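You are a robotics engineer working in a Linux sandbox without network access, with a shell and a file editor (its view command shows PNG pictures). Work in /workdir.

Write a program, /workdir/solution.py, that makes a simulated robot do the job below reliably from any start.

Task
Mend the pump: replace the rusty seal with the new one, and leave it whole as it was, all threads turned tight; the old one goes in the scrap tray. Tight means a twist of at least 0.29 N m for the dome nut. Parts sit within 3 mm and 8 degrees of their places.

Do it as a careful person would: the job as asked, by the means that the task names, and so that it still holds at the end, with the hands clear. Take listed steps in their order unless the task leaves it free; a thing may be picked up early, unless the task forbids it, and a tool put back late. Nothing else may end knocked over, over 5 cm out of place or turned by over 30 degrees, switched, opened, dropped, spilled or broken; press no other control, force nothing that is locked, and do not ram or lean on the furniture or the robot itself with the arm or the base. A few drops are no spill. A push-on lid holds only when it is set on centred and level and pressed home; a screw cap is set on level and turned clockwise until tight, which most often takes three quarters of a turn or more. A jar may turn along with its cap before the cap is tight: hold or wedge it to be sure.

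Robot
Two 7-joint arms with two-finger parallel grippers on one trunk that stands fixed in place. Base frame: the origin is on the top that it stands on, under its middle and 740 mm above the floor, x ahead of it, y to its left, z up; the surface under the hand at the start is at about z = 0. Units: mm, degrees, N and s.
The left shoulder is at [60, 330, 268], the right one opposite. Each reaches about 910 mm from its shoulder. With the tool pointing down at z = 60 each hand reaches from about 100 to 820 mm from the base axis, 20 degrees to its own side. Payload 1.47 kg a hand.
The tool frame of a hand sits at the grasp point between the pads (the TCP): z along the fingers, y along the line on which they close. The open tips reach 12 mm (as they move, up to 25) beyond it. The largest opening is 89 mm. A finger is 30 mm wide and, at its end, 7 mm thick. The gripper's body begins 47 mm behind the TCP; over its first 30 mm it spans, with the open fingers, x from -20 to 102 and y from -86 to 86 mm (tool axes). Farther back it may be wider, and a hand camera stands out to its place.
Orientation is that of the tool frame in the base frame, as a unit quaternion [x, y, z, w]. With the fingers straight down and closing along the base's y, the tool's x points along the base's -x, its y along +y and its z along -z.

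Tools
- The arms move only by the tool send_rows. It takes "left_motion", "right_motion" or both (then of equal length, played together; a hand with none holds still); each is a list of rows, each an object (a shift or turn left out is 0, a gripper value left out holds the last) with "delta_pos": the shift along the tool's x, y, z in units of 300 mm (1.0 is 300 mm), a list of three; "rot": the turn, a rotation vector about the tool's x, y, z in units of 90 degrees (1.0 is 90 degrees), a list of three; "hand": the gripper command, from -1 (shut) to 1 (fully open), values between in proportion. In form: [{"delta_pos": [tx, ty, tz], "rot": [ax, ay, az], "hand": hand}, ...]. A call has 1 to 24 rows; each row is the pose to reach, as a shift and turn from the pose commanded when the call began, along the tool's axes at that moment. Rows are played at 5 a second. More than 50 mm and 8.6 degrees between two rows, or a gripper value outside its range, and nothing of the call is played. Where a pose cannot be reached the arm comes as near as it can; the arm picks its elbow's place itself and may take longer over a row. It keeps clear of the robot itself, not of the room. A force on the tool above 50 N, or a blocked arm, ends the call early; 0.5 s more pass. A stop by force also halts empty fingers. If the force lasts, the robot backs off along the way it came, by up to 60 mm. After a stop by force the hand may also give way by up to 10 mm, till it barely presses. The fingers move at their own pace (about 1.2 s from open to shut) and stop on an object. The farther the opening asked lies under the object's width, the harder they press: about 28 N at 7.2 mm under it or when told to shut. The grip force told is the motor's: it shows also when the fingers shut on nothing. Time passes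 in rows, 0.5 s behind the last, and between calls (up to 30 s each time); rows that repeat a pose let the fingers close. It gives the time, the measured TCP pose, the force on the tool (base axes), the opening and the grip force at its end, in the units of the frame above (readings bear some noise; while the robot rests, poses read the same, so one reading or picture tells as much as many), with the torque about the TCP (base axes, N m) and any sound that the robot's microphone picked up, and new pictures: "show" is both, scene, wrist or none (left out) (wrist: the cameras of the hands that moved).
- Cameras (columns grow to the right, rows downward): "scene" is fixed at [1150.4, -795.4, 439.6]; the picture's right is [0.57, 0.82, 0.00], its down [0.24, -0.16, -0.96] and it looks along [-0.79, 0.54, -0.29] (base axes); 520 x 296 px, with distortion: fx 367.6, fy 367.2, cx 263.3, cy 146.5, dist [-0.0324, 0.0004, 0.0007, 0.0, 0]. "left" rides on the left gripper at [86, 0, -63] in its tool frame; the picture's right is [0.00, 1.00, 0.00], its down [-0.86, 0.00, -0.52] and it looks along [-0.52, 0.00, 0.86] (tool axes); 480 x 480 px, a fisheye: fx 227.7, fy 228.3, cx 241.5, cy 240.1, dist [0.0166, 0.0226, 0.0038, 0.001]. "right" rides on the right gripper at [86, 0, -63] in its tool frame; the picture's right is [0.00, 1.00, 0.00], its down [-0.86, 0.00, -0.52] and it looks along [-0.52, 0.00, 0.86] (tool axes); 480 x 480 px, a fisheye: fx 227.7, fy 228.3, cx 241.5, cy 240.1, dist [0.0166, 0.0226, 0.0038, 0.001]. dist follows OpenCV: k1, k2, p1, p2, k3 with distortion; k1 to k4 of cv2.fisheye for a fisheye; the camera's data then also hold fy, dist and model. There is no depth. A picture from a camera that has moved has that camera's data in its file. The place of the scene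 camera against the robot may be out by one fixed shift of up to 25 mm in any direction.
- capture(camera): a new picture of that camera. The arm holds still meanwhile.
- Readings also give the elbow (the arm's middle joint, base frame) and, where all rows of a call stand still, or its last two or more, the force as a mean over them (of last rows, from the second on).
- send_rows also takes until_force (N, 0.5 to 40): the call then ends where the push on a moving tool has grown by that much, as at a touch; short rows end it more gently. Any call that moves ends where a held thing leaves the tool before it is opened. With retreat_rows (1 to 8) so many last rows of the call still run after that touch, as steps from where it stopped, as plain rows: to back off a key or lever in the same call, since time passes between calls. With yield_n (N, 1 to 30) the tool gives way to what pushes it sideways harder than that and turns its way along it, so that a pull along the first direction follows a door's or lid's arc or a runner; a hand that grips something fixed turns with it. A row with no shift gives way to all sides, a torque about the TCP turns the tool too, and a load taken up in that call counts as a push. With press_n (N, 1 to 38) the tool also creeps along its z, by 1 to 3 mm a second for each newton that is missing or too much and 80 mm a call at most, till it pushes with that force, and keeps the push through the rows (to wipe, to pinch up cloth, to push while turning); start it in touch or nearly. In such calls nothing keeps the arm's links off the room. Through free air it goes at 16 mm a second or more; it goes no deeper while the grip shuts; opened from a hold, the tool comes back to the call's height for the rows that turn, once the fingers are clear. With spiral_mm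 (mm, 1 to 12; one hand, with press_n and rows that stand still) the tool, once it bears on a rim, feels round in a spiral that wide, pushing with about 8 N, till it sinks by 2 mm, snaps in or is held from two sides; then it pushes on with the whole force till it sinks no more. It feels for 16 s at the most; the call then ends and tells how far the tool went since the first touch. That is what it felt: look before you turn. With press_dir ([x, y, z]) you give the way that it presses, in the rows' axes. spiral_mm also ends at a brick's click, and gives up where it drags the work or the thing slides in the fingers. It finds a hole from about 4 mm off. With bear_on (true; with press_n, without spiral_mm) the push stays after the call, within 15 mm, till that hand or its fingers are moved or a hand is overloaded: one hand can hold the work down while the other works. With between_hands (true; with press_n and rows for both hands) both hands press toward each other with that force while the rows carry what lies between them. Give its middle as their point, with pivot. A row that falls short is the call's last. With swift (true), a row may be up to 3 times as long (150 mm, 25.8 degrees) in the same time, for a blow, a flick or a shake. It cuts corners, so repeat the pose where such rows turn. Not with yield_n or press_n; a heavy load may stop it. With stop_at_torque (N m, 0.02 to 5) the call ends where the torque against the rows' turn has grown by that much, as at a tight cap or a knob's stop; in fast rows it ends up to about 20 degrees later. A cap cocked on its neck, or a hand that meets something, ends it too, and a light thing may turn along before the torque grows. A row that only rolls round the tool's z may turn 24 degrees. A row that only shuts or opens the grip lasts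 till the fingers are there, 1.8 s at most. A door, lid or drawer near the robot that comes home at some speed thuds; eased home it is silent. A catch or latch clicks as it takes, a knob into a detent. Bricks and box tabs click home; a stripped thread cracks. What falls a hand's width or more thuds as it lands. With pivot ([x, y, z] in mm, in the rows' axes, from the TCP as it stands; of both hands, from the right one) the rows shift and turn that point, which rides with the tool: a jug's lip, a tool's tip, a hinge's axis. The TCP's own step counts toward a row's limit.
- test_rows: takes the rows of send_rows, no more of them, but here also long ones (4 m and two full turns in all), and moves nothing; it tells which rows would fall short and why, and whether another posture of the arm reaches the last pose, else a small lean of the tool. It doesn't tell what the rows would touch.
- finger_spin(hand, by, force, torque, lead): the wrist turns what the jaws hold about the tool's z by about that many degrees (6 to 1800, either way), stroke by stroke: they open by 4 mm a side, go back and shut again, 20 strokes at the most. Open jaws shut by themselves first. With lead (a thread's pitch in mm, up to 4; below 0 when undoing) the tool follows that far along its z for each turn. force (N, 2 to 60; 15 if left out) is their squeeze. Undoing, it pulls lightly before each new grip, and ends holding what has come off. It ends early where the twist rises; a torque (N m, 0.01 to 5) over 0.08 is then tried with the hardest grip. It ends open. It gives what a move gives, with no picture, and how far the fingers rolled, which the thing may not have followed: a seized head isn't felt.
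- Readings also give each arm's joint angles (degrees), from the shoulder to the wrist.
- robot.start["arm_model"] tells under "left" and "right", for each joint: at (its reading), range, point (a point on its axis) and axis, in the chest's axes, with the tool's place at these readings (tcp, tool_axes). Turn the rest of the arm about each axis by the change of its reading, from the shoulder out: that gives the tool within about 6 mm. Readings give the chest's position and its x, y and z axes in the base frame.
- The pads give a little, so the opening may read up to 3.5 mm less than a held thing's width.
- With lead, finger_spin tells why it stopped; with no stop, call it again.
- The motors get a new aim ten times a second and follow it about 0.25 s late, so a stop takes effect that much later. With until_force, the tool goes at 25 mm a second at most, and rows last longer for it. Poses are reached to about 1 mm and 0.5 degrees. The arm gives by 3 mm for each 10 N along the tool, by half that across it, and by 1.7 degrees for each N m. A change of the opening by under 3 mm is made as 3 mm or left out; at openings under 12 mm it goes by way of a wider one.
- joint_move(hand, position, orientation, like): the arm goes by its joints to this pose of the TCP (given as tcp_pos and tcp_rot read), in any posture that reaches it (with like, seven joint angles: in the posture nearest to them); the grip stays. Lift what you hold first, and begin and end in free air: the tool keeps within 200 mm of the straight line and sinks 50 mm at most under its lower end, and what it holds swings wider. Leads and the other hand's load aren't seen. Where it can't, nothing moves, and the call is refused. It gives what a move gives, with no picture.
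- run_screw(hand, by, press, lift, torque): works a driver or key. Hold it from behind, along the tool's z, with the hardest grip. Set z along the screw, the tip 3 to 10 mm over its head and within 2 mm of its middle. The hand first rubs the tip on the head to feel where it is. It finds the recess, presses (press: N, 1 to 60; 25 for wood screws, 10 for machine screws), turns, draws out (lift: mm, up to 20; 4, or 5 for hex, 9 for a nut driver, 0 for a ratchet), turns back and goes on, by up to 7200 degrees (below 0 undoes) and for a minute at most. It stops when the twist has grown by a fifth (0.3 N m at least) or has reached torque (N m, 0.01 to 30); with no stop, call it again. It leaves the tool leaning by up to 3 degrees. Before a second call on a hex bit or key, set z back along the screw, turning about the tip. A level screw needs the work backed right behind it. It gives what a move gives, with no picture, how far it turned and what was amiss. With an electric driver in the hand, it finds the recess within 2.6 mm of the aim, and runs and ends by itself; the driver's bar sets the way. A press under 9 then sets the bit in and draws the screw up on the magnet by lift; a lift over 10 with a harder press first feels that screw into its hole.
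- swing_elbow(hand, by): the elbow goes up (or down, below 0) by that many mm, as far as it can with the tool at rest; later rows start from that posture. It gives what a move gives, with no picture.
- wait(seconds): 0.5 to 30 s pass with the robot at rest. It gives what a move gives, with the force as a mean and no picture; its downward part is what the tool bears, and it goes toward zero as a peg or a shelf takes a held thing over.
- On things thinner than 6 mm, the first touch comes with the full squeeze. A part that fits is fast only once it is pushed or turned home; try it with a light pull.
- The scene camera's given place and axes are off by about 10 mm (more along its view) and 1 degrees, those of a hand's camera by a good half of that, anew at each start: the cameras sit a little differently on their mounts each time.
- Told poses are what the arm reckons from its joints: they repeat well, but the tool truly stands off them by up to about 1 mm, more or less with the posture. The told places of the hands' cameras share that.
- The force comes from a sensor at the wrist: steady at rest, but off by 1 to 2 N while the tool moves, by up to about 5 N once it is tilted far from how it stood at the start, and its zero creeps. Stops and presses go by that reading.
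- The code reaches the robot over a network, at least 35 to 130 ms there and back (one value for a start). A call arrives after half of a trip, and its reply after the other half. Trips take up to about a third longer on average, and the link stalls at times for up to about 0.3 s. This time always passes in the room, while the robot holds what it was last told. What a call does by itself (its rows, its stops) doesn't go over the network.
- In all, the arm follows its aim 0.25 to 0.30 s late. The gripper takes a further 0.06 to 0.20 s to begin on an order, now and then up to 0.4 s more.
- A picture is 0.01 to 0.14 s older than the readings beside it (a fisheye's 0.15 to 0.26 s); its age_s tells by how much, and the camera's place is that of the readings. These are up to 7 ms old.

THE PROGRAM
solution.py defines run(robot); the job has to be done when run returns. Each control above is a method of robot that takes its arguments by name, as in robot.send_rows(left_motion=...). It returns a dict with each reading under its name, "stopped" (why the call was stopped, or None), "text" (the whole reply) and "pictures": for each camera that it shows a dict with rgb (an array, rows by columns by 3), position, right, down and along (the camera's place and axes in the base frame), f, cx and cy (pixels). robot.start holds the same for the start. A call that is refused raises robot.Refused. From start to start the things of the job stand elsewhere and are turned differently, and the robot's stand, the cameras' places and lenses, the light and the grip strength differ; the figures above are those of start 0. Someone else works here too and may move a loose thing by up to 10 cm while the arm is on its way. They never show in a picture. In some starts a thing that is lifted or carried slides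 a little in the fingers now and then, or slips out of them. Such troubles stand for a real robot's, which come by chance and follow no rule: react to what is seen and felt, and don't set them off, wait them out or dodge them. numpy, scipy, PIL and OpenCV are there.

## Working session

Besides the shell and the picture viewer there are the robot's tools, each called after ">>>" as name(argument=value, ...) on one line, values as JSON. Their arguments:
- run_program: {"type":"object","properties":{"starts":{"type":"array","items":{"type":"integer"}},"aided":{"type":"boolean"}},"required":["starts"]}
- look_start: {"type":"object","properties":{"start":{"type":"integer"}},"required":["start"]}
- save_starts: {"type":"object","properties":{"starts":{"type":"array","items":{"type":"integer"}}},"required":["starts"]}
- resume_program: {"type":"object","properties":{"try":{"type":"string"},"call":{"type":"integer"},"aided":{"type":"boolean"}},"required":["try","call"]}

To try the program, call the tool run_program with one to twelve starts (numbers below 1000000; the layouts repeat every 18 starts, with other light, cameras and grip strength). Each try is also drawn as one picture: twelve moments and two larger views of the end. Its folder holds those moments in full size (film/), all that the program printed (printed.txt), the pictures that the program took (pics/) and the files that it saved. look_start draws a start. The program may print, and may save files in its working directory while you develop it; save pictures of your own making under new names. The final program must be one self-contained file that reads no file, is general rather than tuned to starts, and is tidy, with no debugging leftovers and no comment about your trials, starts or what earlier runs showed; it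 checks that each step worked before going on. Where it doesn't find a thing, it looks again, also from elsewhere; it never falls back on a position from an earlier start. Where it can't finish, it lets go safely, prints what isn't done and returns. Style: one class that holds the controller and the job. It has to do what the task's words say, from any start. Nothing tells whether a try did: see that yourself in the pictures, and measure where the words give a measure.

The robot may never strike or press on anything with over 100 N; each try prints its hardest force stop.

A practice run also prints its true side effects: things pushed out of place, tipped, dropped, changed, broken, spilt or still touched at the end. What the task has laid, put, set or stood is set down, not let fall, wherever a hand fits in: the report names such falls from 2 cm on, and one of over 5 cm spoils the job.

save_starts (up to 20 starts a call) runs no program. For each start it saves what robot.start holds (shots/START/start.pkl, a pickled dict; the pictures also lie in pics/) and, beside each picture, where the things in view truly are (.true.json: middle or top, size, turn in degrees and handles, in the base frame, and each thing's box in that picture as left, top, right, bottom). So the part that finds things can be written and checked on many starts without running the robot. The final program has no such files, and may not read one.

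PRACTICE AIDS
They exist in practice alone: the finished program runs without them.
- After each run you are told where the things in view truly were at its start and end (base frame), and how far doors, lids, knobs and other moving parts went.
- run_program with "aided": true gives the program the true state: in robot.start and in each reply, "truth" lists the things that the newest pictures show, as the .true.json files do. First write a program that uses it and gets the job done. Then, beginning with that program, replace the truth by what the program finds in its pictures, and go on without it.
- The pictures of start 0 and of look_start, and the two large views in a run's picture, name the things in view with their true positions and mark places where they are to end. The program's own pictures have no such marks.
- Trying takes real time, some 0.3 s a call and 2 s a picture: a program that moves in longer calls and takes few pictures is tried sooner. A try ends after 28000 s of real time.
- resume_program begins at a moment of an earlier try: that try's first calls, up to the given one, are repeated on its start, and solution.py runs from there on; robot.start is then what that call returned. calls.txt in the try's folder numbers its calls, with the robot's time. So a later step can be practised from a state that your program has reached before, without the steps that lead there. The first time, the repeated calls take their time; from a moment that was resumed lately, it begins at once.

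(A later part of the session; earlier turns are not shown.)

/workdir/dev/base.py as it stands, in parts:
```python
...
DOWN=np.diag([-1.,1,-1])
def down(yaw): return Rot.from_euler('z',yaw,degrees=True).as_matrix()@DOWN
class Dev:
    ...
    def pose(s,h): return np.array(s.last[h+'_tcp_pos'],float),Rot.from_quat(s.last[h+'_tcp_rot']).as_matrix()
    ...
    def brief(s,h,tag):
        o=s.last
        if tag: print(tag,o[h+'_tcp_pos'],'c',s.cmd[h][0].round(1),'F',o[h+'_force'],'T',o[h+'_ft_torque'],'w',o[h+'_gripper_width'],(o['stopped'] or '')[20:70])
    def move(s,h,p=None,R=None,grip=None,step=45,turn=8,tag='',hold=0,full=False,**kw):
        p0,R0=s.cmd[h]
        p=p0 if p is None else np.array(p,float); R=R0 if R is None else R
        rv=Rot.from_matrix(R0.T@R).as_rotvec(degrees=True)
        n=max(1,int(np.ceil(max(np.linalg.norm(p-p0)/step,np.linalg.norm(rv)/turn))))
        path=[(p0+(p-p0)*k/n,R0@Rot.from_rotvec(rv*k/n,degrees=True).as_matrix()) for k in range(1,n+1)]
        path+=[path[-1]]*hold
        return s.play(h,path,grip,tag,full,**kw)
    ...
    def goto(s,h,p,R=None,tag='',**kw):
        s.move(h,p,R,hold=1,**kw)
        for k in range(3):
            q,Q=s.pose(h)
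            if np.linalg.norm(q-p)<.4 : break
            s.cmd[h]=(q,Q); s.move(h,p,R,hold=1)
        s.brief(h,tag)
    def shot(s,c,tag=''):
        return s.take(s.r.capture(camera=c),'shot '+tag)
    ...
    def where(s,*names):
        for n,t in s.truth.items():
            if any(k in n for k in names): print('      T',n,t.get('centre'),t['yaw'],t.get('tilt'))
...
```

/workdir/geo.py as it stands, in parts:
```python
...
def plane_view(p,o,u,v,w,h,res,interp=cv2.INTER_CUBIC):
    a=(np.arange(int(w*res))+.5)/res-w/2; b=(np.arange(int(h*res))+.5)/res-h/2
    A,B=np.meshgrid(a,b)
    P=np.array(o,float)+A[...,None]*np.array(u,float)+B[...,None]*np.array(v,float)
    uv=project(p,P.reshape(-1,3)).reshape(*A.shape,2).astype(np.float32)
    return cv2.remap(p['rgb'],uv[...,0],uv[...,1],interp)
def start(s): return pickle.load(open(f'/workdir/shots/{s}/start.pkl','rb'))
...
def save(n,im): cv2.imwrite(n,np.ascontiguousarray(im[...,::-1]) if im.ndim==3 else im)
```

```bash
cd /workdir && head -40 runs/007_start0/calls.txt | tr '\n' ';'; tail -5 runs/007_start0/calls.txt; wc -l runs/006_start0/calls.txt; python3 - <<'EOF'
import pickle
L=pickle.load(open('/workdir/runs/007_start0/log.pkl','rb'))
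print(len(L),[t for t,o in L][:8])
n=len(open('/workdir/runs/007_start0/calls.txt').read().strip().split('\n')); print(n, n-len(L)+1)
EOF
```

```text
1 1.9 s send_rows;2 6.0 s send_rows;3 7.6 s send_rows;4 8.8 s send_rows;5 8.9 s capture;6 11.4 s send_rows;7 11.4 s capture;8 12.7 s send_rows;9 13.9 s send_rows;10 15.1 s send_rows;11 16.3 s send_rows;12 17.7 s send_rows;13 19.1 s send_rows;14 19.1 s capture;15 44.4 s finger_spin;16 44.4 s capture;17 78.5 s finger_spin;18 78.5 s capture;19 112.5 s finger_spin;20 112.6 s capture;21 146.3 s finger_spin;22 146.4 s capture;23 180.4 s finger_spin;24 180.5 s capture;25 212.5 s finger_spin;26 216.5 s send_rows;27 216.5 s capture;28 219.0 s send_rows;29 220.9 s send_rows;30 221.0 s capture;31 222.4 s send_rows;32 224.7 s send_rows;33 224.8 s capture;34 226.6 s send_rows;35 227.6 s send_rows;36 227.7 s capture;37 228.9 s send_rows;38 230.9 s send_rows;39 231.7 s send_rows;40 233.0 s send_rows;138 341.3 s send_rows
139 342.6 s send_rows
140 343.8 s send_rows
141 345.0 s send_rows
142 345.1 s capture
70 runs/006_start0/calls.txt
74 ['start', 'up', 'shot ', 'over', 'ins', 'ins', 'ins', 'ins']
142 69
```

```bash
cd /workdir && cat > dev/e13.py <<'EOF'
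def exp(d):
    h='right'; c=np.array([389.3,-246.6])
    def at(z,dx=0,dy=0): return np.array([c[0]+dx,c[1]+dy,z])
    def yaw(): 
        return round(Rot.from_matrix(d.pose(h)[1]@DOWN).as_euler('xyz',degrees=True)[2],1)
    def push(target,R,tag):
        F=np.array(d.last[h+'_force'])
        dz=np.clip((F[2]+1.7-target)*.4,-2,2)
        d.move(h,d.cmd[h][0]+[F[0]*.12,F[1]*.12,dz],R,hold=1); d.brief(h,tag+' %s'%yaw())
    d.goto(h,at(182),down(135+21),tag='over')
    for k in range(12): push(7,None,'down')
    for k in range(14):
        push(7,down(135+21-3*(k+1)),'turn')
        if d.pose(h)[0][2]<161.3: break
    d.shot(h); d.where('imp')
    for k in range(4): push(7,None,'stay')
    for k in range(12):
        F=np.array(d.last[h+'_force'])
        d.move(h,d.cmd[h][0]+[F[0]*.12,F[1]*.12,2.5],hold=1)
    d.goto(h,at(182),down(135+60),tag='over'); d.shot(h); d.where('imp')
    d.move(h,at(160),until_force=5,step=2,tag='touch')
    d.move(h,at(160),until_force=5,step=2,tag='touch')
    d.move(h,R=down(135-30),turn=3,press_n=7,stop_at_torque=.12,tag='seek',full=True); d.shot(h); d.where('imp')
    for k in range(12):
        F=np.array(d.last[h+'_force'])
        d.move(h,d.cmd[h][0]+[F[0]*.12,F[1]*.12,2.5],hold=1,tag='out')
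    d.goto(h,at(182,2.5,2),down(135),tag='over'); d.shot(h); d.where('imp')
    d.move(h,at(160,2.5,2),until_force=4,step=2,tag='touch'); d.shot(h); d.where('imp')
    d.move(h,hold=5,press_n=8,spiral_mm=5,tag='spiral',full=True); d.shot(h); d.where('imp')
EOF
cat dev/base.py dev/e13.py > solution.py
```

```text
(no output)
```

>>> resume_program(try="007_start0", call=70, aided=true)

```text
start 0: the program ran to its end; ended at 363 s after 73 calls; force stops 0; side effects: pump impeller is still touched; picture: runs/014_start0/film.png
truly, at the start (base frame, mm): new seal middle [390.0, -75.0, 9.0], turned -23.0 degrees; impeller middle [389.0, -247.0, 133.0], turned 135.0 degrees; dome nut middle [389.0, -247.0, 152.0], turned 135.0 degrees; rusty seal middle [389.0, -247.0, 115.0], turned 135.0 degrees; scrap tray top [537.0, -481.0, 4.0], turned 135.0 degrees; leaflet middle [340.0, -646.0, 133.0], turned 136.0 degrees; spares board middle [198.0, -85.0, 6.0], turned 135.0 degrees; coolant pump middle [389.0, -247.0, 76.0], turned 135.0 degrees
truly, at the end (base frame, mm): new seal middle [390.0, -75.0, 9.0], turned -23.0 degrees; impeller middle [389.0, -247.0, 144.0], turned 133.0 degrees; dome nut middle [239.0, -61.0, 22.0], turned -45.0 degrees; rusty seal middle [389.0, -247.0, 115.0], turned 135.0 degrees; scrap tray top [537.0, -481.0, 4.0], turned 135.0 degrees; coolant pump middle [389.0, -247.0, 76.0], turned 135.0 degrees; spares board middle [198.0, -85.0, 6.0], turned 135.0 degrees; pump spanner middle [665.0, -340.0, 25.0], turned 166.0 degrees; scrap tray middle [537.0, -481.0, 14.0], turned 135.0 degrees; spanner rest middle [665.0, -340.0, 11.0], turned 166.0 degrees; leaflet middle [340.0, -646.0, 133.0], turned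 136.0 degrees
0.04, 0.04] | right_gripper_width: 0.0 | right_gripper_force: 22.0 | right_joint angles: [13.2, -21.8, 1.2, 146.9, 0.4, 55.1, 88.8] | right joints allow a turn about the tool's z of: [140.0, -310.0]
seek [389.1, -245.6, 178.6] c [ 389.1 -245.6  178.6] F [0.1, 0.0, 7.1] T [-0.01, 0.04, 0.04] w 0.0 
      T impeller [389.0, -247.0, 145.0] 131.0 0
out [388.9, -245.6, 178.7] c [ 389.1 -245.6  181.1] F [1.8, 0.3, 2.9] T [-0.01, -0.02, 0.0] w 0.0 
out [387.1, -245.9, 179.8] c [ 389.3 -245.6  183.6] F [0.1, 0.1, 0.1] T [-0.02, 0.02, 0.0] w 0.0 
out [387.6, -246.1, 182.4] c [ 389.3 -245.6  186.1] F [0.2, 0.1, 0.2] T [-0.03, 0.04, 0.0] w 0.0 
out [387.8, -246.2, 184.7] c [ 389.4 -245.5  188.6] F [0.1, 0.2, 0.2] T [-0.04, 0.03, -0.01] w 0.0 
out [387.5, -246.4, 187.6] c [ 389.4 -245.5  191.1] F [0.1, 0.1, 0.0] T [-0.03, 0.03, 0.0] w 0.0 
out [387.7, -246.3, 189.5] c [ 389.4 -245.5  193.6] F [0.2, 0.0, 0.2] T [-0.01, 0.04, 0.0] w 0.0 
out [387.3, -246.2, 192.8] c [ 389.4 -245.5  196.1] F [0.2, -0.1, 0.0] T [0.02, 0.05, -0.01] w 0.0 
out [387.3, -246.5, 194.3] c [ 389.4 -245.5  198.6] F [0.1, 0.2, 0.2] T [-0.04, 0.03, 0.0] w 0.0 
out [387.4, -246.1, 197.7] c [ 389.4 -245.5  201.1] F [0.1, 0.0, -0.1] T [-0.01, 0.02, 0.0] w 0.0 
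out [387.2, -246.1, 199.7] c [ 389.5 -245.5  203.6] F [0.2, 0.1, 0.0] T [-0.03, 0.03, 0.0] w 0.0 
out [387.5, -246.0, 202.7] c [ 389.5 -245.5  206.1] F [0.0, 0.1, -0.1] T [-0.03, 0.01, -0.01] w 0.0 
out [387.6, -246.2, 205.0] c [ 389.5 -245.5  208.6] F [0.2, 0.3, 0.0] T [-0.05, 0.03, -0.01] w 0.0 
over [391.7, -244.6, 182.8] c [ 391.8 -244.6  182. ] F [0.1, 0.2, 0.0] T [-0.04, 0.03, 0.0] w 0.0 
      T impeller [389.0, -247.0, 145.0] 131.0 0
touch [391.5, -244.7, 178.7] c [ 391.5 -244.7  178.7] F [0.1, 0.2, 0.4] T [-0.03, 0.04, 0.0] w 0.0 ght hand): the force on the tool changed by as muc
      T impeller [389.0, -247.0, 145.0] 131.0 0
## spiral t: 363.0 | right_tcp_pos: [390.6, -240.8, 177.7] | right_tcp_rot: [0.925, -0.381, 0.002, 0.001] | right_force: [-1.6, -2.7, 7.9] | right_mean force: [-1.65, -1.58, 7.93] | right_ft_torque: [-0.12, 0.05, 0.0] | right_gripper_width: 0.0 | right_gripper_force: 22.8 | right_joint angles: [17.5, -21.4, -2.2, 146.8, -1.2, 54.4, 61.0] | right joints allow a turn about the tool's z of: [160.0, -280.0] | the right tool went since the first touch: [-0.9, 3.9, -0.9]
spiral [390.6, -240.8, 177.7] c [ 390.6 -240.8  177.7] F [-1.6, -2.7, 7.9] T [-0.12, 0.05, 0.0] w 0.0 
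      T impeller [389.0, -247.0, 144.0] 133.0 3
```

```bash
cd /workdir && cat runs/014_start0/printed.txt | sed 's/right_joint angles: \[[^]]*\]//' | cut -c1-700
```

```text
over [389.7, -246.0, 182.3] c [ 389.3 -246.6  182. ] F [0.0, 0.2, -1.9] T [-0.04, 0.01, 0.0] w 56.2 
down 155.8 [389.1, -247.0, 180.0] c [ 389.3 -246.6  180. ] F [0.2, 0.3, -1.7] T [-0.05, 0.04, 0.01] w 56.2 
down 155.8 [389.5, -246.8, 178.2] c [ 389.3 -246.5  178. ] F [0.3, 0.3, -1.9] T [-0.06, 0.06, 0.0] w 56.2 
down 155.8 [389.5, -246.9, 176.7] c [ 389.4 -246.5  176. ] F [0.2, 0.3, -1.8] T [-0.05, 0.04, 0.01] w 56.2 
down 155.8 [389.5, -246.8, 173.9] c [ 389.4 -246.5  174. ] F [0.4, 0.3, -1.6] T [-0.06, 0.07, 0.01] w 56.2 
down 155.8 [389.8, -246.6, 172.6] c [ 389.4 -246.4  172. ] F [0.2, 0.2, -1.6] T [-0.04, 0.04, 0.01] w 56.2 
down 155.8 [389.7, -246.6, 169.8] c [ 389.5 -246.4  170. ] F [0.2, 0.1, -1.7] T [-0.03, 0.04, 0.0] w 56.2 
down 155.8 [389.5, -246.8, 168.3] c [ 389.5 -246.4  168. ] F [0.2, 0.2, -1.7] T [-0.05, 0.03, 0.0] w 56.2 
down 155.8 [389.4, -246.8, 165.8] c [ 389.5 -246.4  166. ] F [0.2, 0.1, -1.7] T [-0.03, 0.04, 0.0] w 56.2 
down 155.8 [389.5, -246.6, 164.4] c [ 389.5 -246.4  164. ] F [0.4, 0.4, -1.6] T [-0.08, 0.07, 0.01] w 56.2 
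down 155.8 [389.7, -246.9, 164.0] c [ 389.6 -246.3  162. ] F [0.2, -1.3, 1.4] T [-0.09, 0.05, 0.0] w 56.2 
down 155.8 [389.7, -246.9, 164.0] c [ 389.6 -246.5  160.4] F [-2.8, -1.5, 7.0] T [-0.11, 0.14, -0.01] w 56.2 
down 155.8 [389.8, -246.9, 164.0] c [ 389.3 -246.6  161.1] F [-1.8, -1.2, 4.9] T [-0.09, 0.09, 0.0] w 56.2 
turn 153.2 [389.6, -246.9, 163.9] c [ 389.  -246.8  161. ] F [0.3, -3.2, 4.1] T [-0.14, 0.05, -0.01] w 56.2 
turn 149.9 [390.0, -247.1, 163.5] c [ 389.1 -247.2  160.5] F [-2.3, -2.1, 6.7] T [-0.15, 0.15, 0.0] w 56.2 
turn 146.8 [389.7, -247.1, 163.3] c [ 388.8 -247.4  161. ] F [-0.5, 1.1, 3.9] T [-0.01, 0.07, 0.0] w 56.2 
turn 144.3 [389.5, -247.1, 163.2] c [ 388.7 -247.3  160.5] F [-0.2, 1.2, 3.8] T [-0.02, 0.08, 0.0] w 56.2 
turn 141.0 [389.5, -247.0, 163.0] c [ 388.7 -247.2  159.9] F [-2.9, -2.1, 7.1] T [-0.09, 0.12, -0.02] w 56.2 
turn 138.1 [389.4, -246.9, 162.9] c [ 388.4 -247.4  160.6] F [-0.1, 0.9, 3.3] T [-0.02, 0.02, 0.01] w 56.2 
turn 135.1 [389.1, -246.9, 162.3] c [ 388.4 -247.3  159.8] F [0.1, 1.1, 3.5] T [-0.02, 0.04, 0.01] w 56.2 
turn 132.1 [389.2, -246.7, 161.3] c [ 388.4 -247.2  159.1] F [1.2, 1.3, 2.6] T [-0.04, 0.02, 0.02] w 56.2 
turn 130.6 [389.2, -246.5, 160.9] c [ 388.5 -247.   158. ] F [1.2, -0.3, 3.9] T [-0.17, 0.15, 0.94] w 56.2 
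      T impeller [389.0, -248.0, 147.0] 131.0 1
stay 130.6 [389.2, -246.5, 160.9] c [ 388.7 -247.   157.4] F [0.0, -0.6, 6.3] T [-0.21, 0.19, 0.92] w 56.2 
stay 130.5 [389.2, -246.5, 160.9] c [ 388.7 -247.1  157.8] F [-0.1, -1.0, 6.3] T [-0.16, 0.17, 0.93] w 56.2 
stay 130.5 [389.2, -246.5, 160.9] c [ 388.7 -247.2  158.2] F [1.0, -0.7, 4.1] T [-0.15, 0.13, 0.93] w 56.2 
stay 130.5 [389.2, -246.5, 160.9] c [ 388.8 -247.3  157.8] F [-0.2, -0.8, 6.3] T [-0.2, 0.15, 0.92] w 56.2 
   ! ['stopped in row 2 (right hand): the held thing left the tool; the commanded pose is now the']
over [389.0, -246.5, 181.8] c [ 389.3 -246.6  182. ] F [0.1, 0.1, 0.1] T [-0.03, 0.02, 0.0] w 0.0 
      T impeller [389.0, -247.0, 146.0] 134.0 5
touch [389.3, -246.4, 180.6] c [ 389.3 -246.4  180.6] F [0.1, 0.1, 0.3] T [-0.04, 0.04, -0.01] w 0.0 ght hand): the force on the tool changed by as muc
touch [389.4, -246.3, 180.5] c [ 389.4 -246.3  180.5] F [-0.1, -0.1, 0.7] T [-0.03, 0.06, 0.0] w 0.0 ght hand): the force on the tool changed by as muc
## seek t: 324.6 | right_tcp_pos: [391.3, -246.3, 179.2] | right_tcp_rot: [0.924, -0.383, 0.001, -0.002] | right_force: [-0.3, -0.4, 7.2] | right_ft_torque: [-0.08, 0.0, 0.03] | right_gripper_width: 0.0 | right_gripper_force: 21.8 |  | right joints allow a turn about the tool's z of: [170.0, -280.0]
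## seek t: 327.2 | right_tcp_pos: [389.1, -245.6, 178.6] | right_tcp_rot: [0.795, -0.607, 0.0, 0.002] | right_force: [0.1, 0.0, 7.1] | right_ft_torque: [-0.01, 0.04, 0.04] | right_gripper_width: 0.0 | right_gripper_force: 22.0 |  | right joints allow a turn about the tool's z of: [140.0, -310.0]
seek [389.1, -245.6, 178.6] c [ 389.1 -245.6  178.6] F [0.1, 0.0, 7.1] T [-0.01, 0.04, 0.04] w 0.0 
      T impeller [389.0, -247.0, 145.0] 131.0 0
out [388.9, -245.6, 178.7] c [ 389.1 -245.6  181.1] F [1.8, 0.3, 2.9] T [-0.01, -0.02, 0.0] w 0.0 
out [387.1, -245.9, 179.8] c [ 389.3 -245.6  183.6] F [0.1, 0.1, 0.1] T [-0.02, 0.02, 0.0] w 0.0 
out [387.6, -246.1, 182.4] c [ 389.3 -245.6  186.1] F [0.2, 0.1, 0.2] T [-0.03, 0.04, 0.0] w 0.0 
out [387.8, -246.2, 184.7] c [ 389.4 -245.5  188.6] F [0.1, 0.2, 0.2] T [-0.04, 0.03, -0.01] w 0.0 
out [387.5, -246.4, 187.6] c [ 389.4 -245.5  191.1] F [0.1, 0.1, 0.0] T [-0.03, 0.03, 0.0] w 0.0 
out [387.7, -246.3, 189.5] c [ 389.4 -245.5  193.6] F [0.2, 0.0, 0.2] T [-0.01, 0.04, 0.0] w 0.0 
out [387.3, -246.2, 192.8] c [ 389.4 -245.5  196.1] F [0.2, -0.1, 0.0] T [0.02, 0.05, -0.01] w 0.0 
out [387.3, -246.5, 194.3] c [ 389.4 -245.5  198.6] F [0.1, 0.2, 0.2] T [-0.04, 0.03, 0.0] w 0.0 
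out [387.4, -246.1, 197.7] c [ 389.4 -245.5  201.1] F [0.1, 0.0, -0.1] T [-0.01, 0.02, 0.0] w 0.0 
out [387.2, -246.1, 199.7] c [ 389.5 -245.5  203.6] F [0.2, 0.1, 0.0] T [-0.03, 0.03, 0.0] w 0.0 
out [387.5, -246.0, 202.7] c [ 389.5 -245.5  206.1] F [0.0, 0.1, -0.1] T [-0.03, 0.01, -0.01] w 0.0 
out [387.6, -246.2, 205.0] c [ 389.5 -245.5  208.6] F [0.2, 0.3, 0.0] T [-0.05, 0.03, -0.01] w 0.0 
over [391.7, -244.6, 182.8] c [ 391.8 -244.6  182. ] F [0.1, 0.2, 0.0] T [-0.04, 0.03, 0.0] w 0.0 
      T impeller [389.0, -247.0, 145.0] 131.0 0
touch [391.5, -244.7, 178.7] c [ 391.5 -244.7  178.7] F [0.1, 0.2, 0.4] T [-0.03, 0.04, 0.0] w 0.0 ght hand): the force on the tool changed by as muc
      T impeller [389.0, -247.0, 145.0] 131.0 0
## spiral t: 363.0 | right_tcp_pos: [390.6, -240.8, 177.7] | right_tcp_rot: [0.925, -0.381, 0.002, 0.001] | right_force: [-1.6, -2.7, 7.9] | right_mean force: [-1.65, -1.58, 7.93] | right_ft_torque: [-0.12, 0.05, 0.0] | right_gripper_width: 0.0 | right_gripper_force: 22.8 |  | right joints allow a turn about the tool's z of: [160.0, -280.0] | the right tool went since the first touch: [-0.9, 3.9, -0.9]
spiral [390.6, -240.8, 177.7] c [ 390.6 -240.8  177.7] F [-1.6, -2.7, 7.9] T [-0.12, 0.05, 0.0] w 0.0 
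      T impeller [389.0, -247.0, 144.0] 133.0 3
```

```bash
cd /workdir && cat > dev/p1.py <<'EOF'
import sys; sys.path.insert(0,'/workdir')
from geo import *
ims=[]
for s in (0,4,7,10):
    o=start(s); row=[]
    for c in('left','right'):
        row.append(plane_view(o['pictures'][c],[330,-250,0],[1,0,0],[0,-1,0],900,1000,.5))
    ims.append(np.vstack(row))
save('/workdir/tmp.png',np.hstack(ims))
EOF
python3 dev/p1.py
```

```text
(no output)
```

View /workdir/tmp.png

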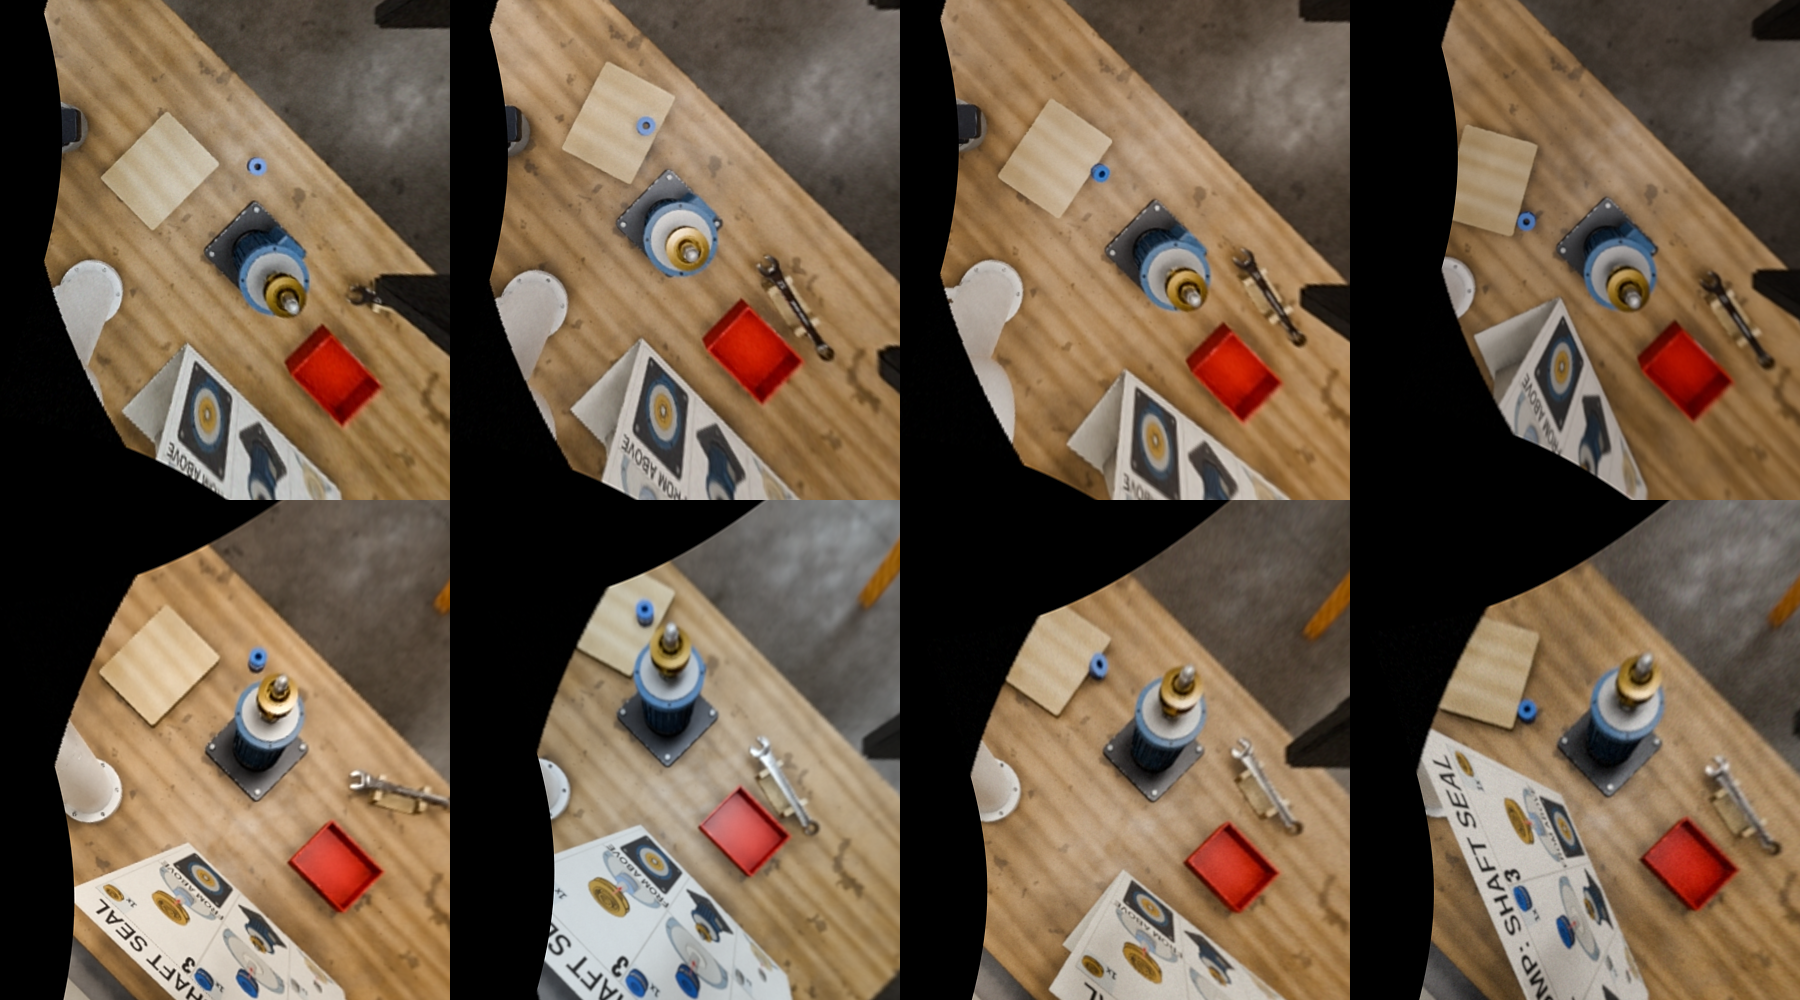

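```bash
cd /workdir && cat > dev/p2.py <<'EOF'
import sys; sys.path.insert(0,'/workdir')
from geo import *
def logc(im):
    f=cv2.GaussianBlur(im.astype(np.float32),(0,0),1.2)+4
    L=np.log(f); 
    return L.mean(-1), L[...,0]-L[...,2], (L[...,1]-L[...,2])
ims=[]
for s in (0,2,4,7,10,11,14,16):
    o=start(s); col=[]
    for c in('left','right'):
        im=plane_view(o['pictures'][c],[330,-250,0],[1,0,0],[0,-1,0],900,1000,.25)
        l,a,b=logc(im)
        wood=(a>.35)&(b/np.maximum(a,.01)>.3)&(b/np.maximum(a,.01)<.85)&(im.max(-1)>50)
        a0,b0,l0=np.median(a[wood]),np.median(b[wood]),np.median(l[wood])
        print(s,c,a0.round(2),b0.round(2),l0.round(2))
        # red-green excess
        g=(a-b)/(a0-b0)
        col+= [im, cv2.applyColorMap(np.clip((g-.3)*255,0,255).astype(np.uint8),cv2.COLORMAP_JET)[...,::-1]]
    ims.append(np.vstack(col))
save('/workdir/tmp.png',np.hstack(ims))
EOF
python3 dev/p2.py
```

```text
0 left 0.6 0.39 4.78
0 right 0.57 0.34 4.91
2 left 0.63 0.4 4.77
2 right 0.63 0.39 4.59
4 left 0.59 0.36 4.78
4 right 0.49 0.31 4.84
7 left 0.61 0.36 4.77
7 right 0.53 0.32 4.86
10 left 0.66 0.41 4.63
10 right 0.62 0.38 4.72
11 left 0.65 0.41 4.44
11 right 0.62 0.38 4.55
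14 left 0.65 0.4 4.61
14 right 0.59 0.37 4.69
16 left 0.55 0.36 4.63
16 right 0.51 0.32 4.56
```

View /workdir/tmp.png

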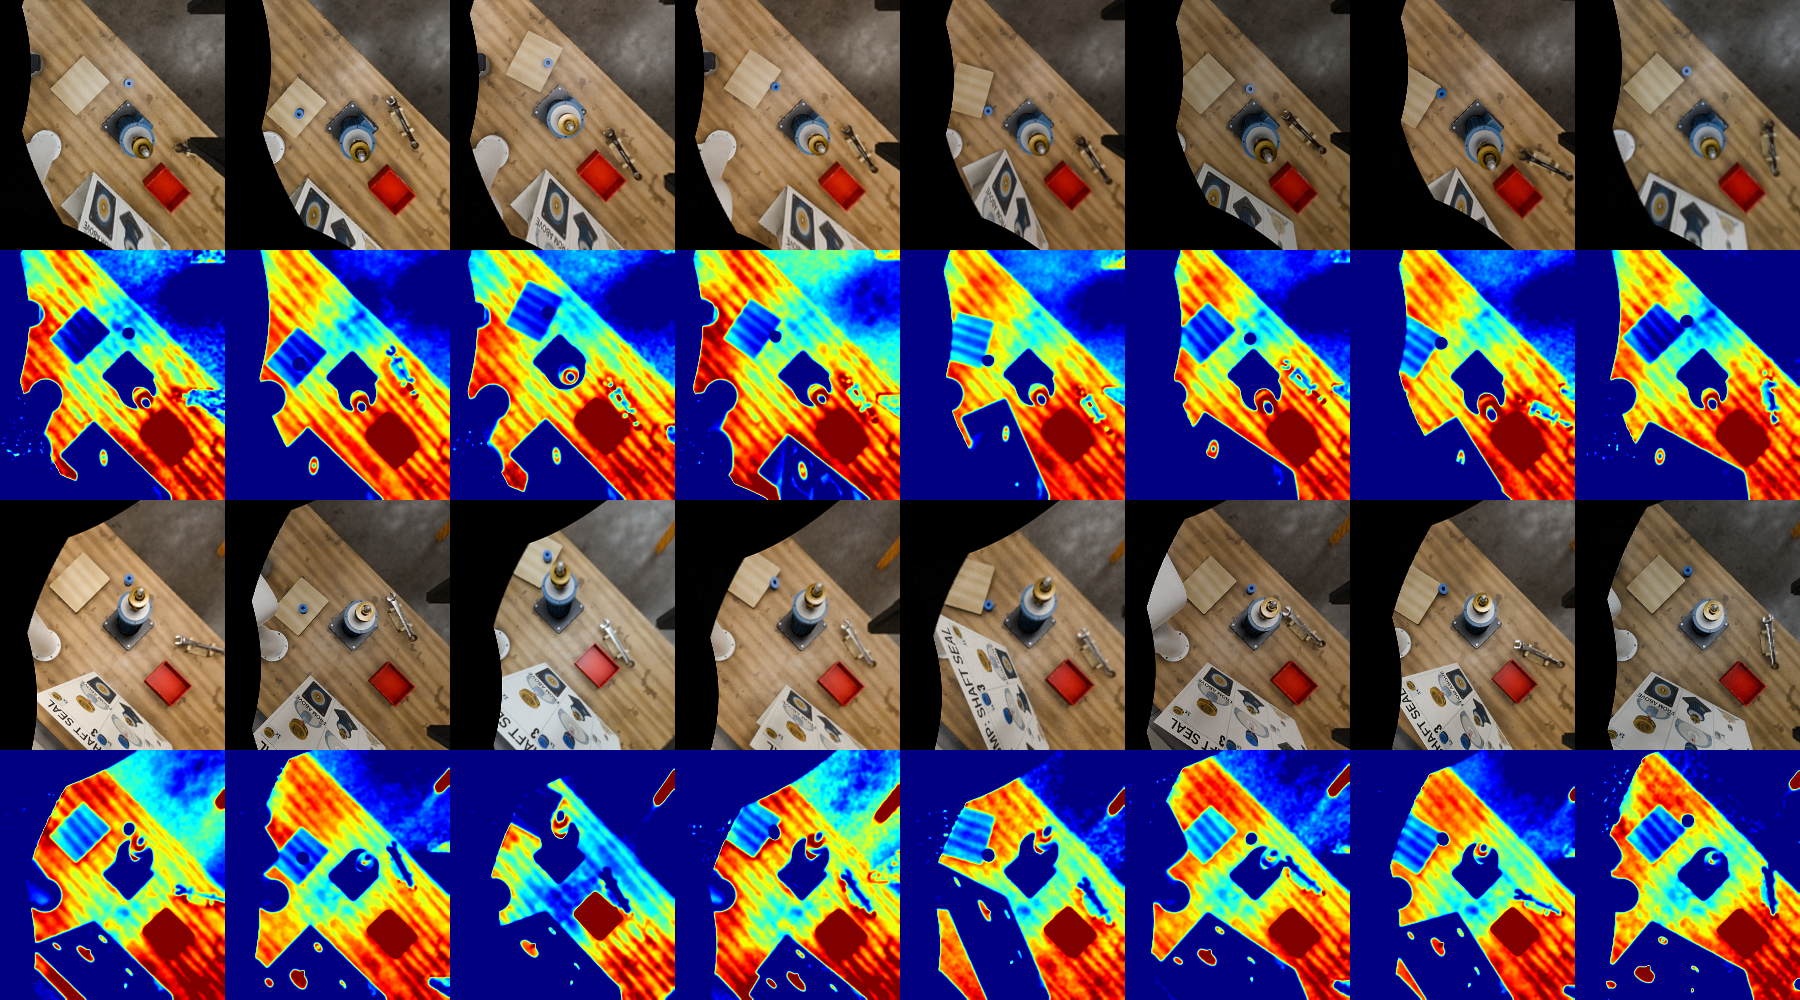

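```bash
cd /workdir && cat > dev/p2.py <<'EOF'
import sys; sys.path.insert(0,'/workdir')
from geo import *
ims=[]
for s in (0,2,4,7,10,11,14,16):
    o=start(s); col=[]
    for c in('left','right'):
        p=o['pictures'][c]; w=np.median(p['rgb'][445:465,200:280].reshape(-1,3),0)
        im=plane_view(p,[330,-250,0],[1,0,0],[0,-1,0],900,1000,.25)
        f=cv2.GaussianBlur(im.astype(np.float32),(0,0),.8)/w*w.mean()
        R_,G,B=f[...,0],f[...,1],f[...,2]
        sat=(R_-B)/(R_+1); hue=(G-B)/np.maximum(R_-B,1)
        wood=(sat>.2)&(hue>.3)&(hue<.9)&(R_>50)
        print(s,c,w,np.median(sat[wood]).round(2),np.median(hue[wood]).round(2),np.median(R_[wood]).round())
        g=cv2.applyColorMap(np.clip((hue-np.median(hue[wood])+.15)/.45*255,0,255).astype(np.uint8),cv2.COLORMAP_JET)[...,::-1].copy(); g[sat<.15]=0
        col+= [cv2.applyColorMap(np.clip(sat/.6*255,0,255).astype(np.uint8),cv2.COLORMAP_JET)[...,::-1], g]
    ims.append(np.vstack(col))
save('/workdir/tmp.png',np.hstack(ims))
EOF
python3 dev/p2.py
```

```text
0 left [177. 178. 176.] 0.42 0.56 152.0
0 right [184. 176. 164.] 0.36 0.54 168.0
2 left [187. 185. 182.] 0.45 0.57 152.0
2 right [155. 151. 146.] 0.44 0.56 125.0
4 left [156. 133. 109.] 0.29 0.66 124.0
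4 right [189. 196. 199.] 0.35 0.55 170.0
7 left [182. 174. 165.] 0.4 0.55 151.0
7 right [171. 165. 153.] 0.34 0.52 157.0
10 left [157. 150. 145.] 0.44 0.56 130.0
10 right [141.5 127.  116. ] 0.36 0.65 133.0
11 left [130. 128. 125.] 0.46 0.57 110.0
11 right [151. 147. 142.] 0.44 0.55 120.0
14 left [131. 114.  89.] 0.3 0.58 110.0
14 right [165. 163. 159.] 0.42 0.55 139.0
16 left [153. 157. 159.] 0.44 0.56 134.0
16 right [145. 148. 148.] 0.4 0.55 121.0
```

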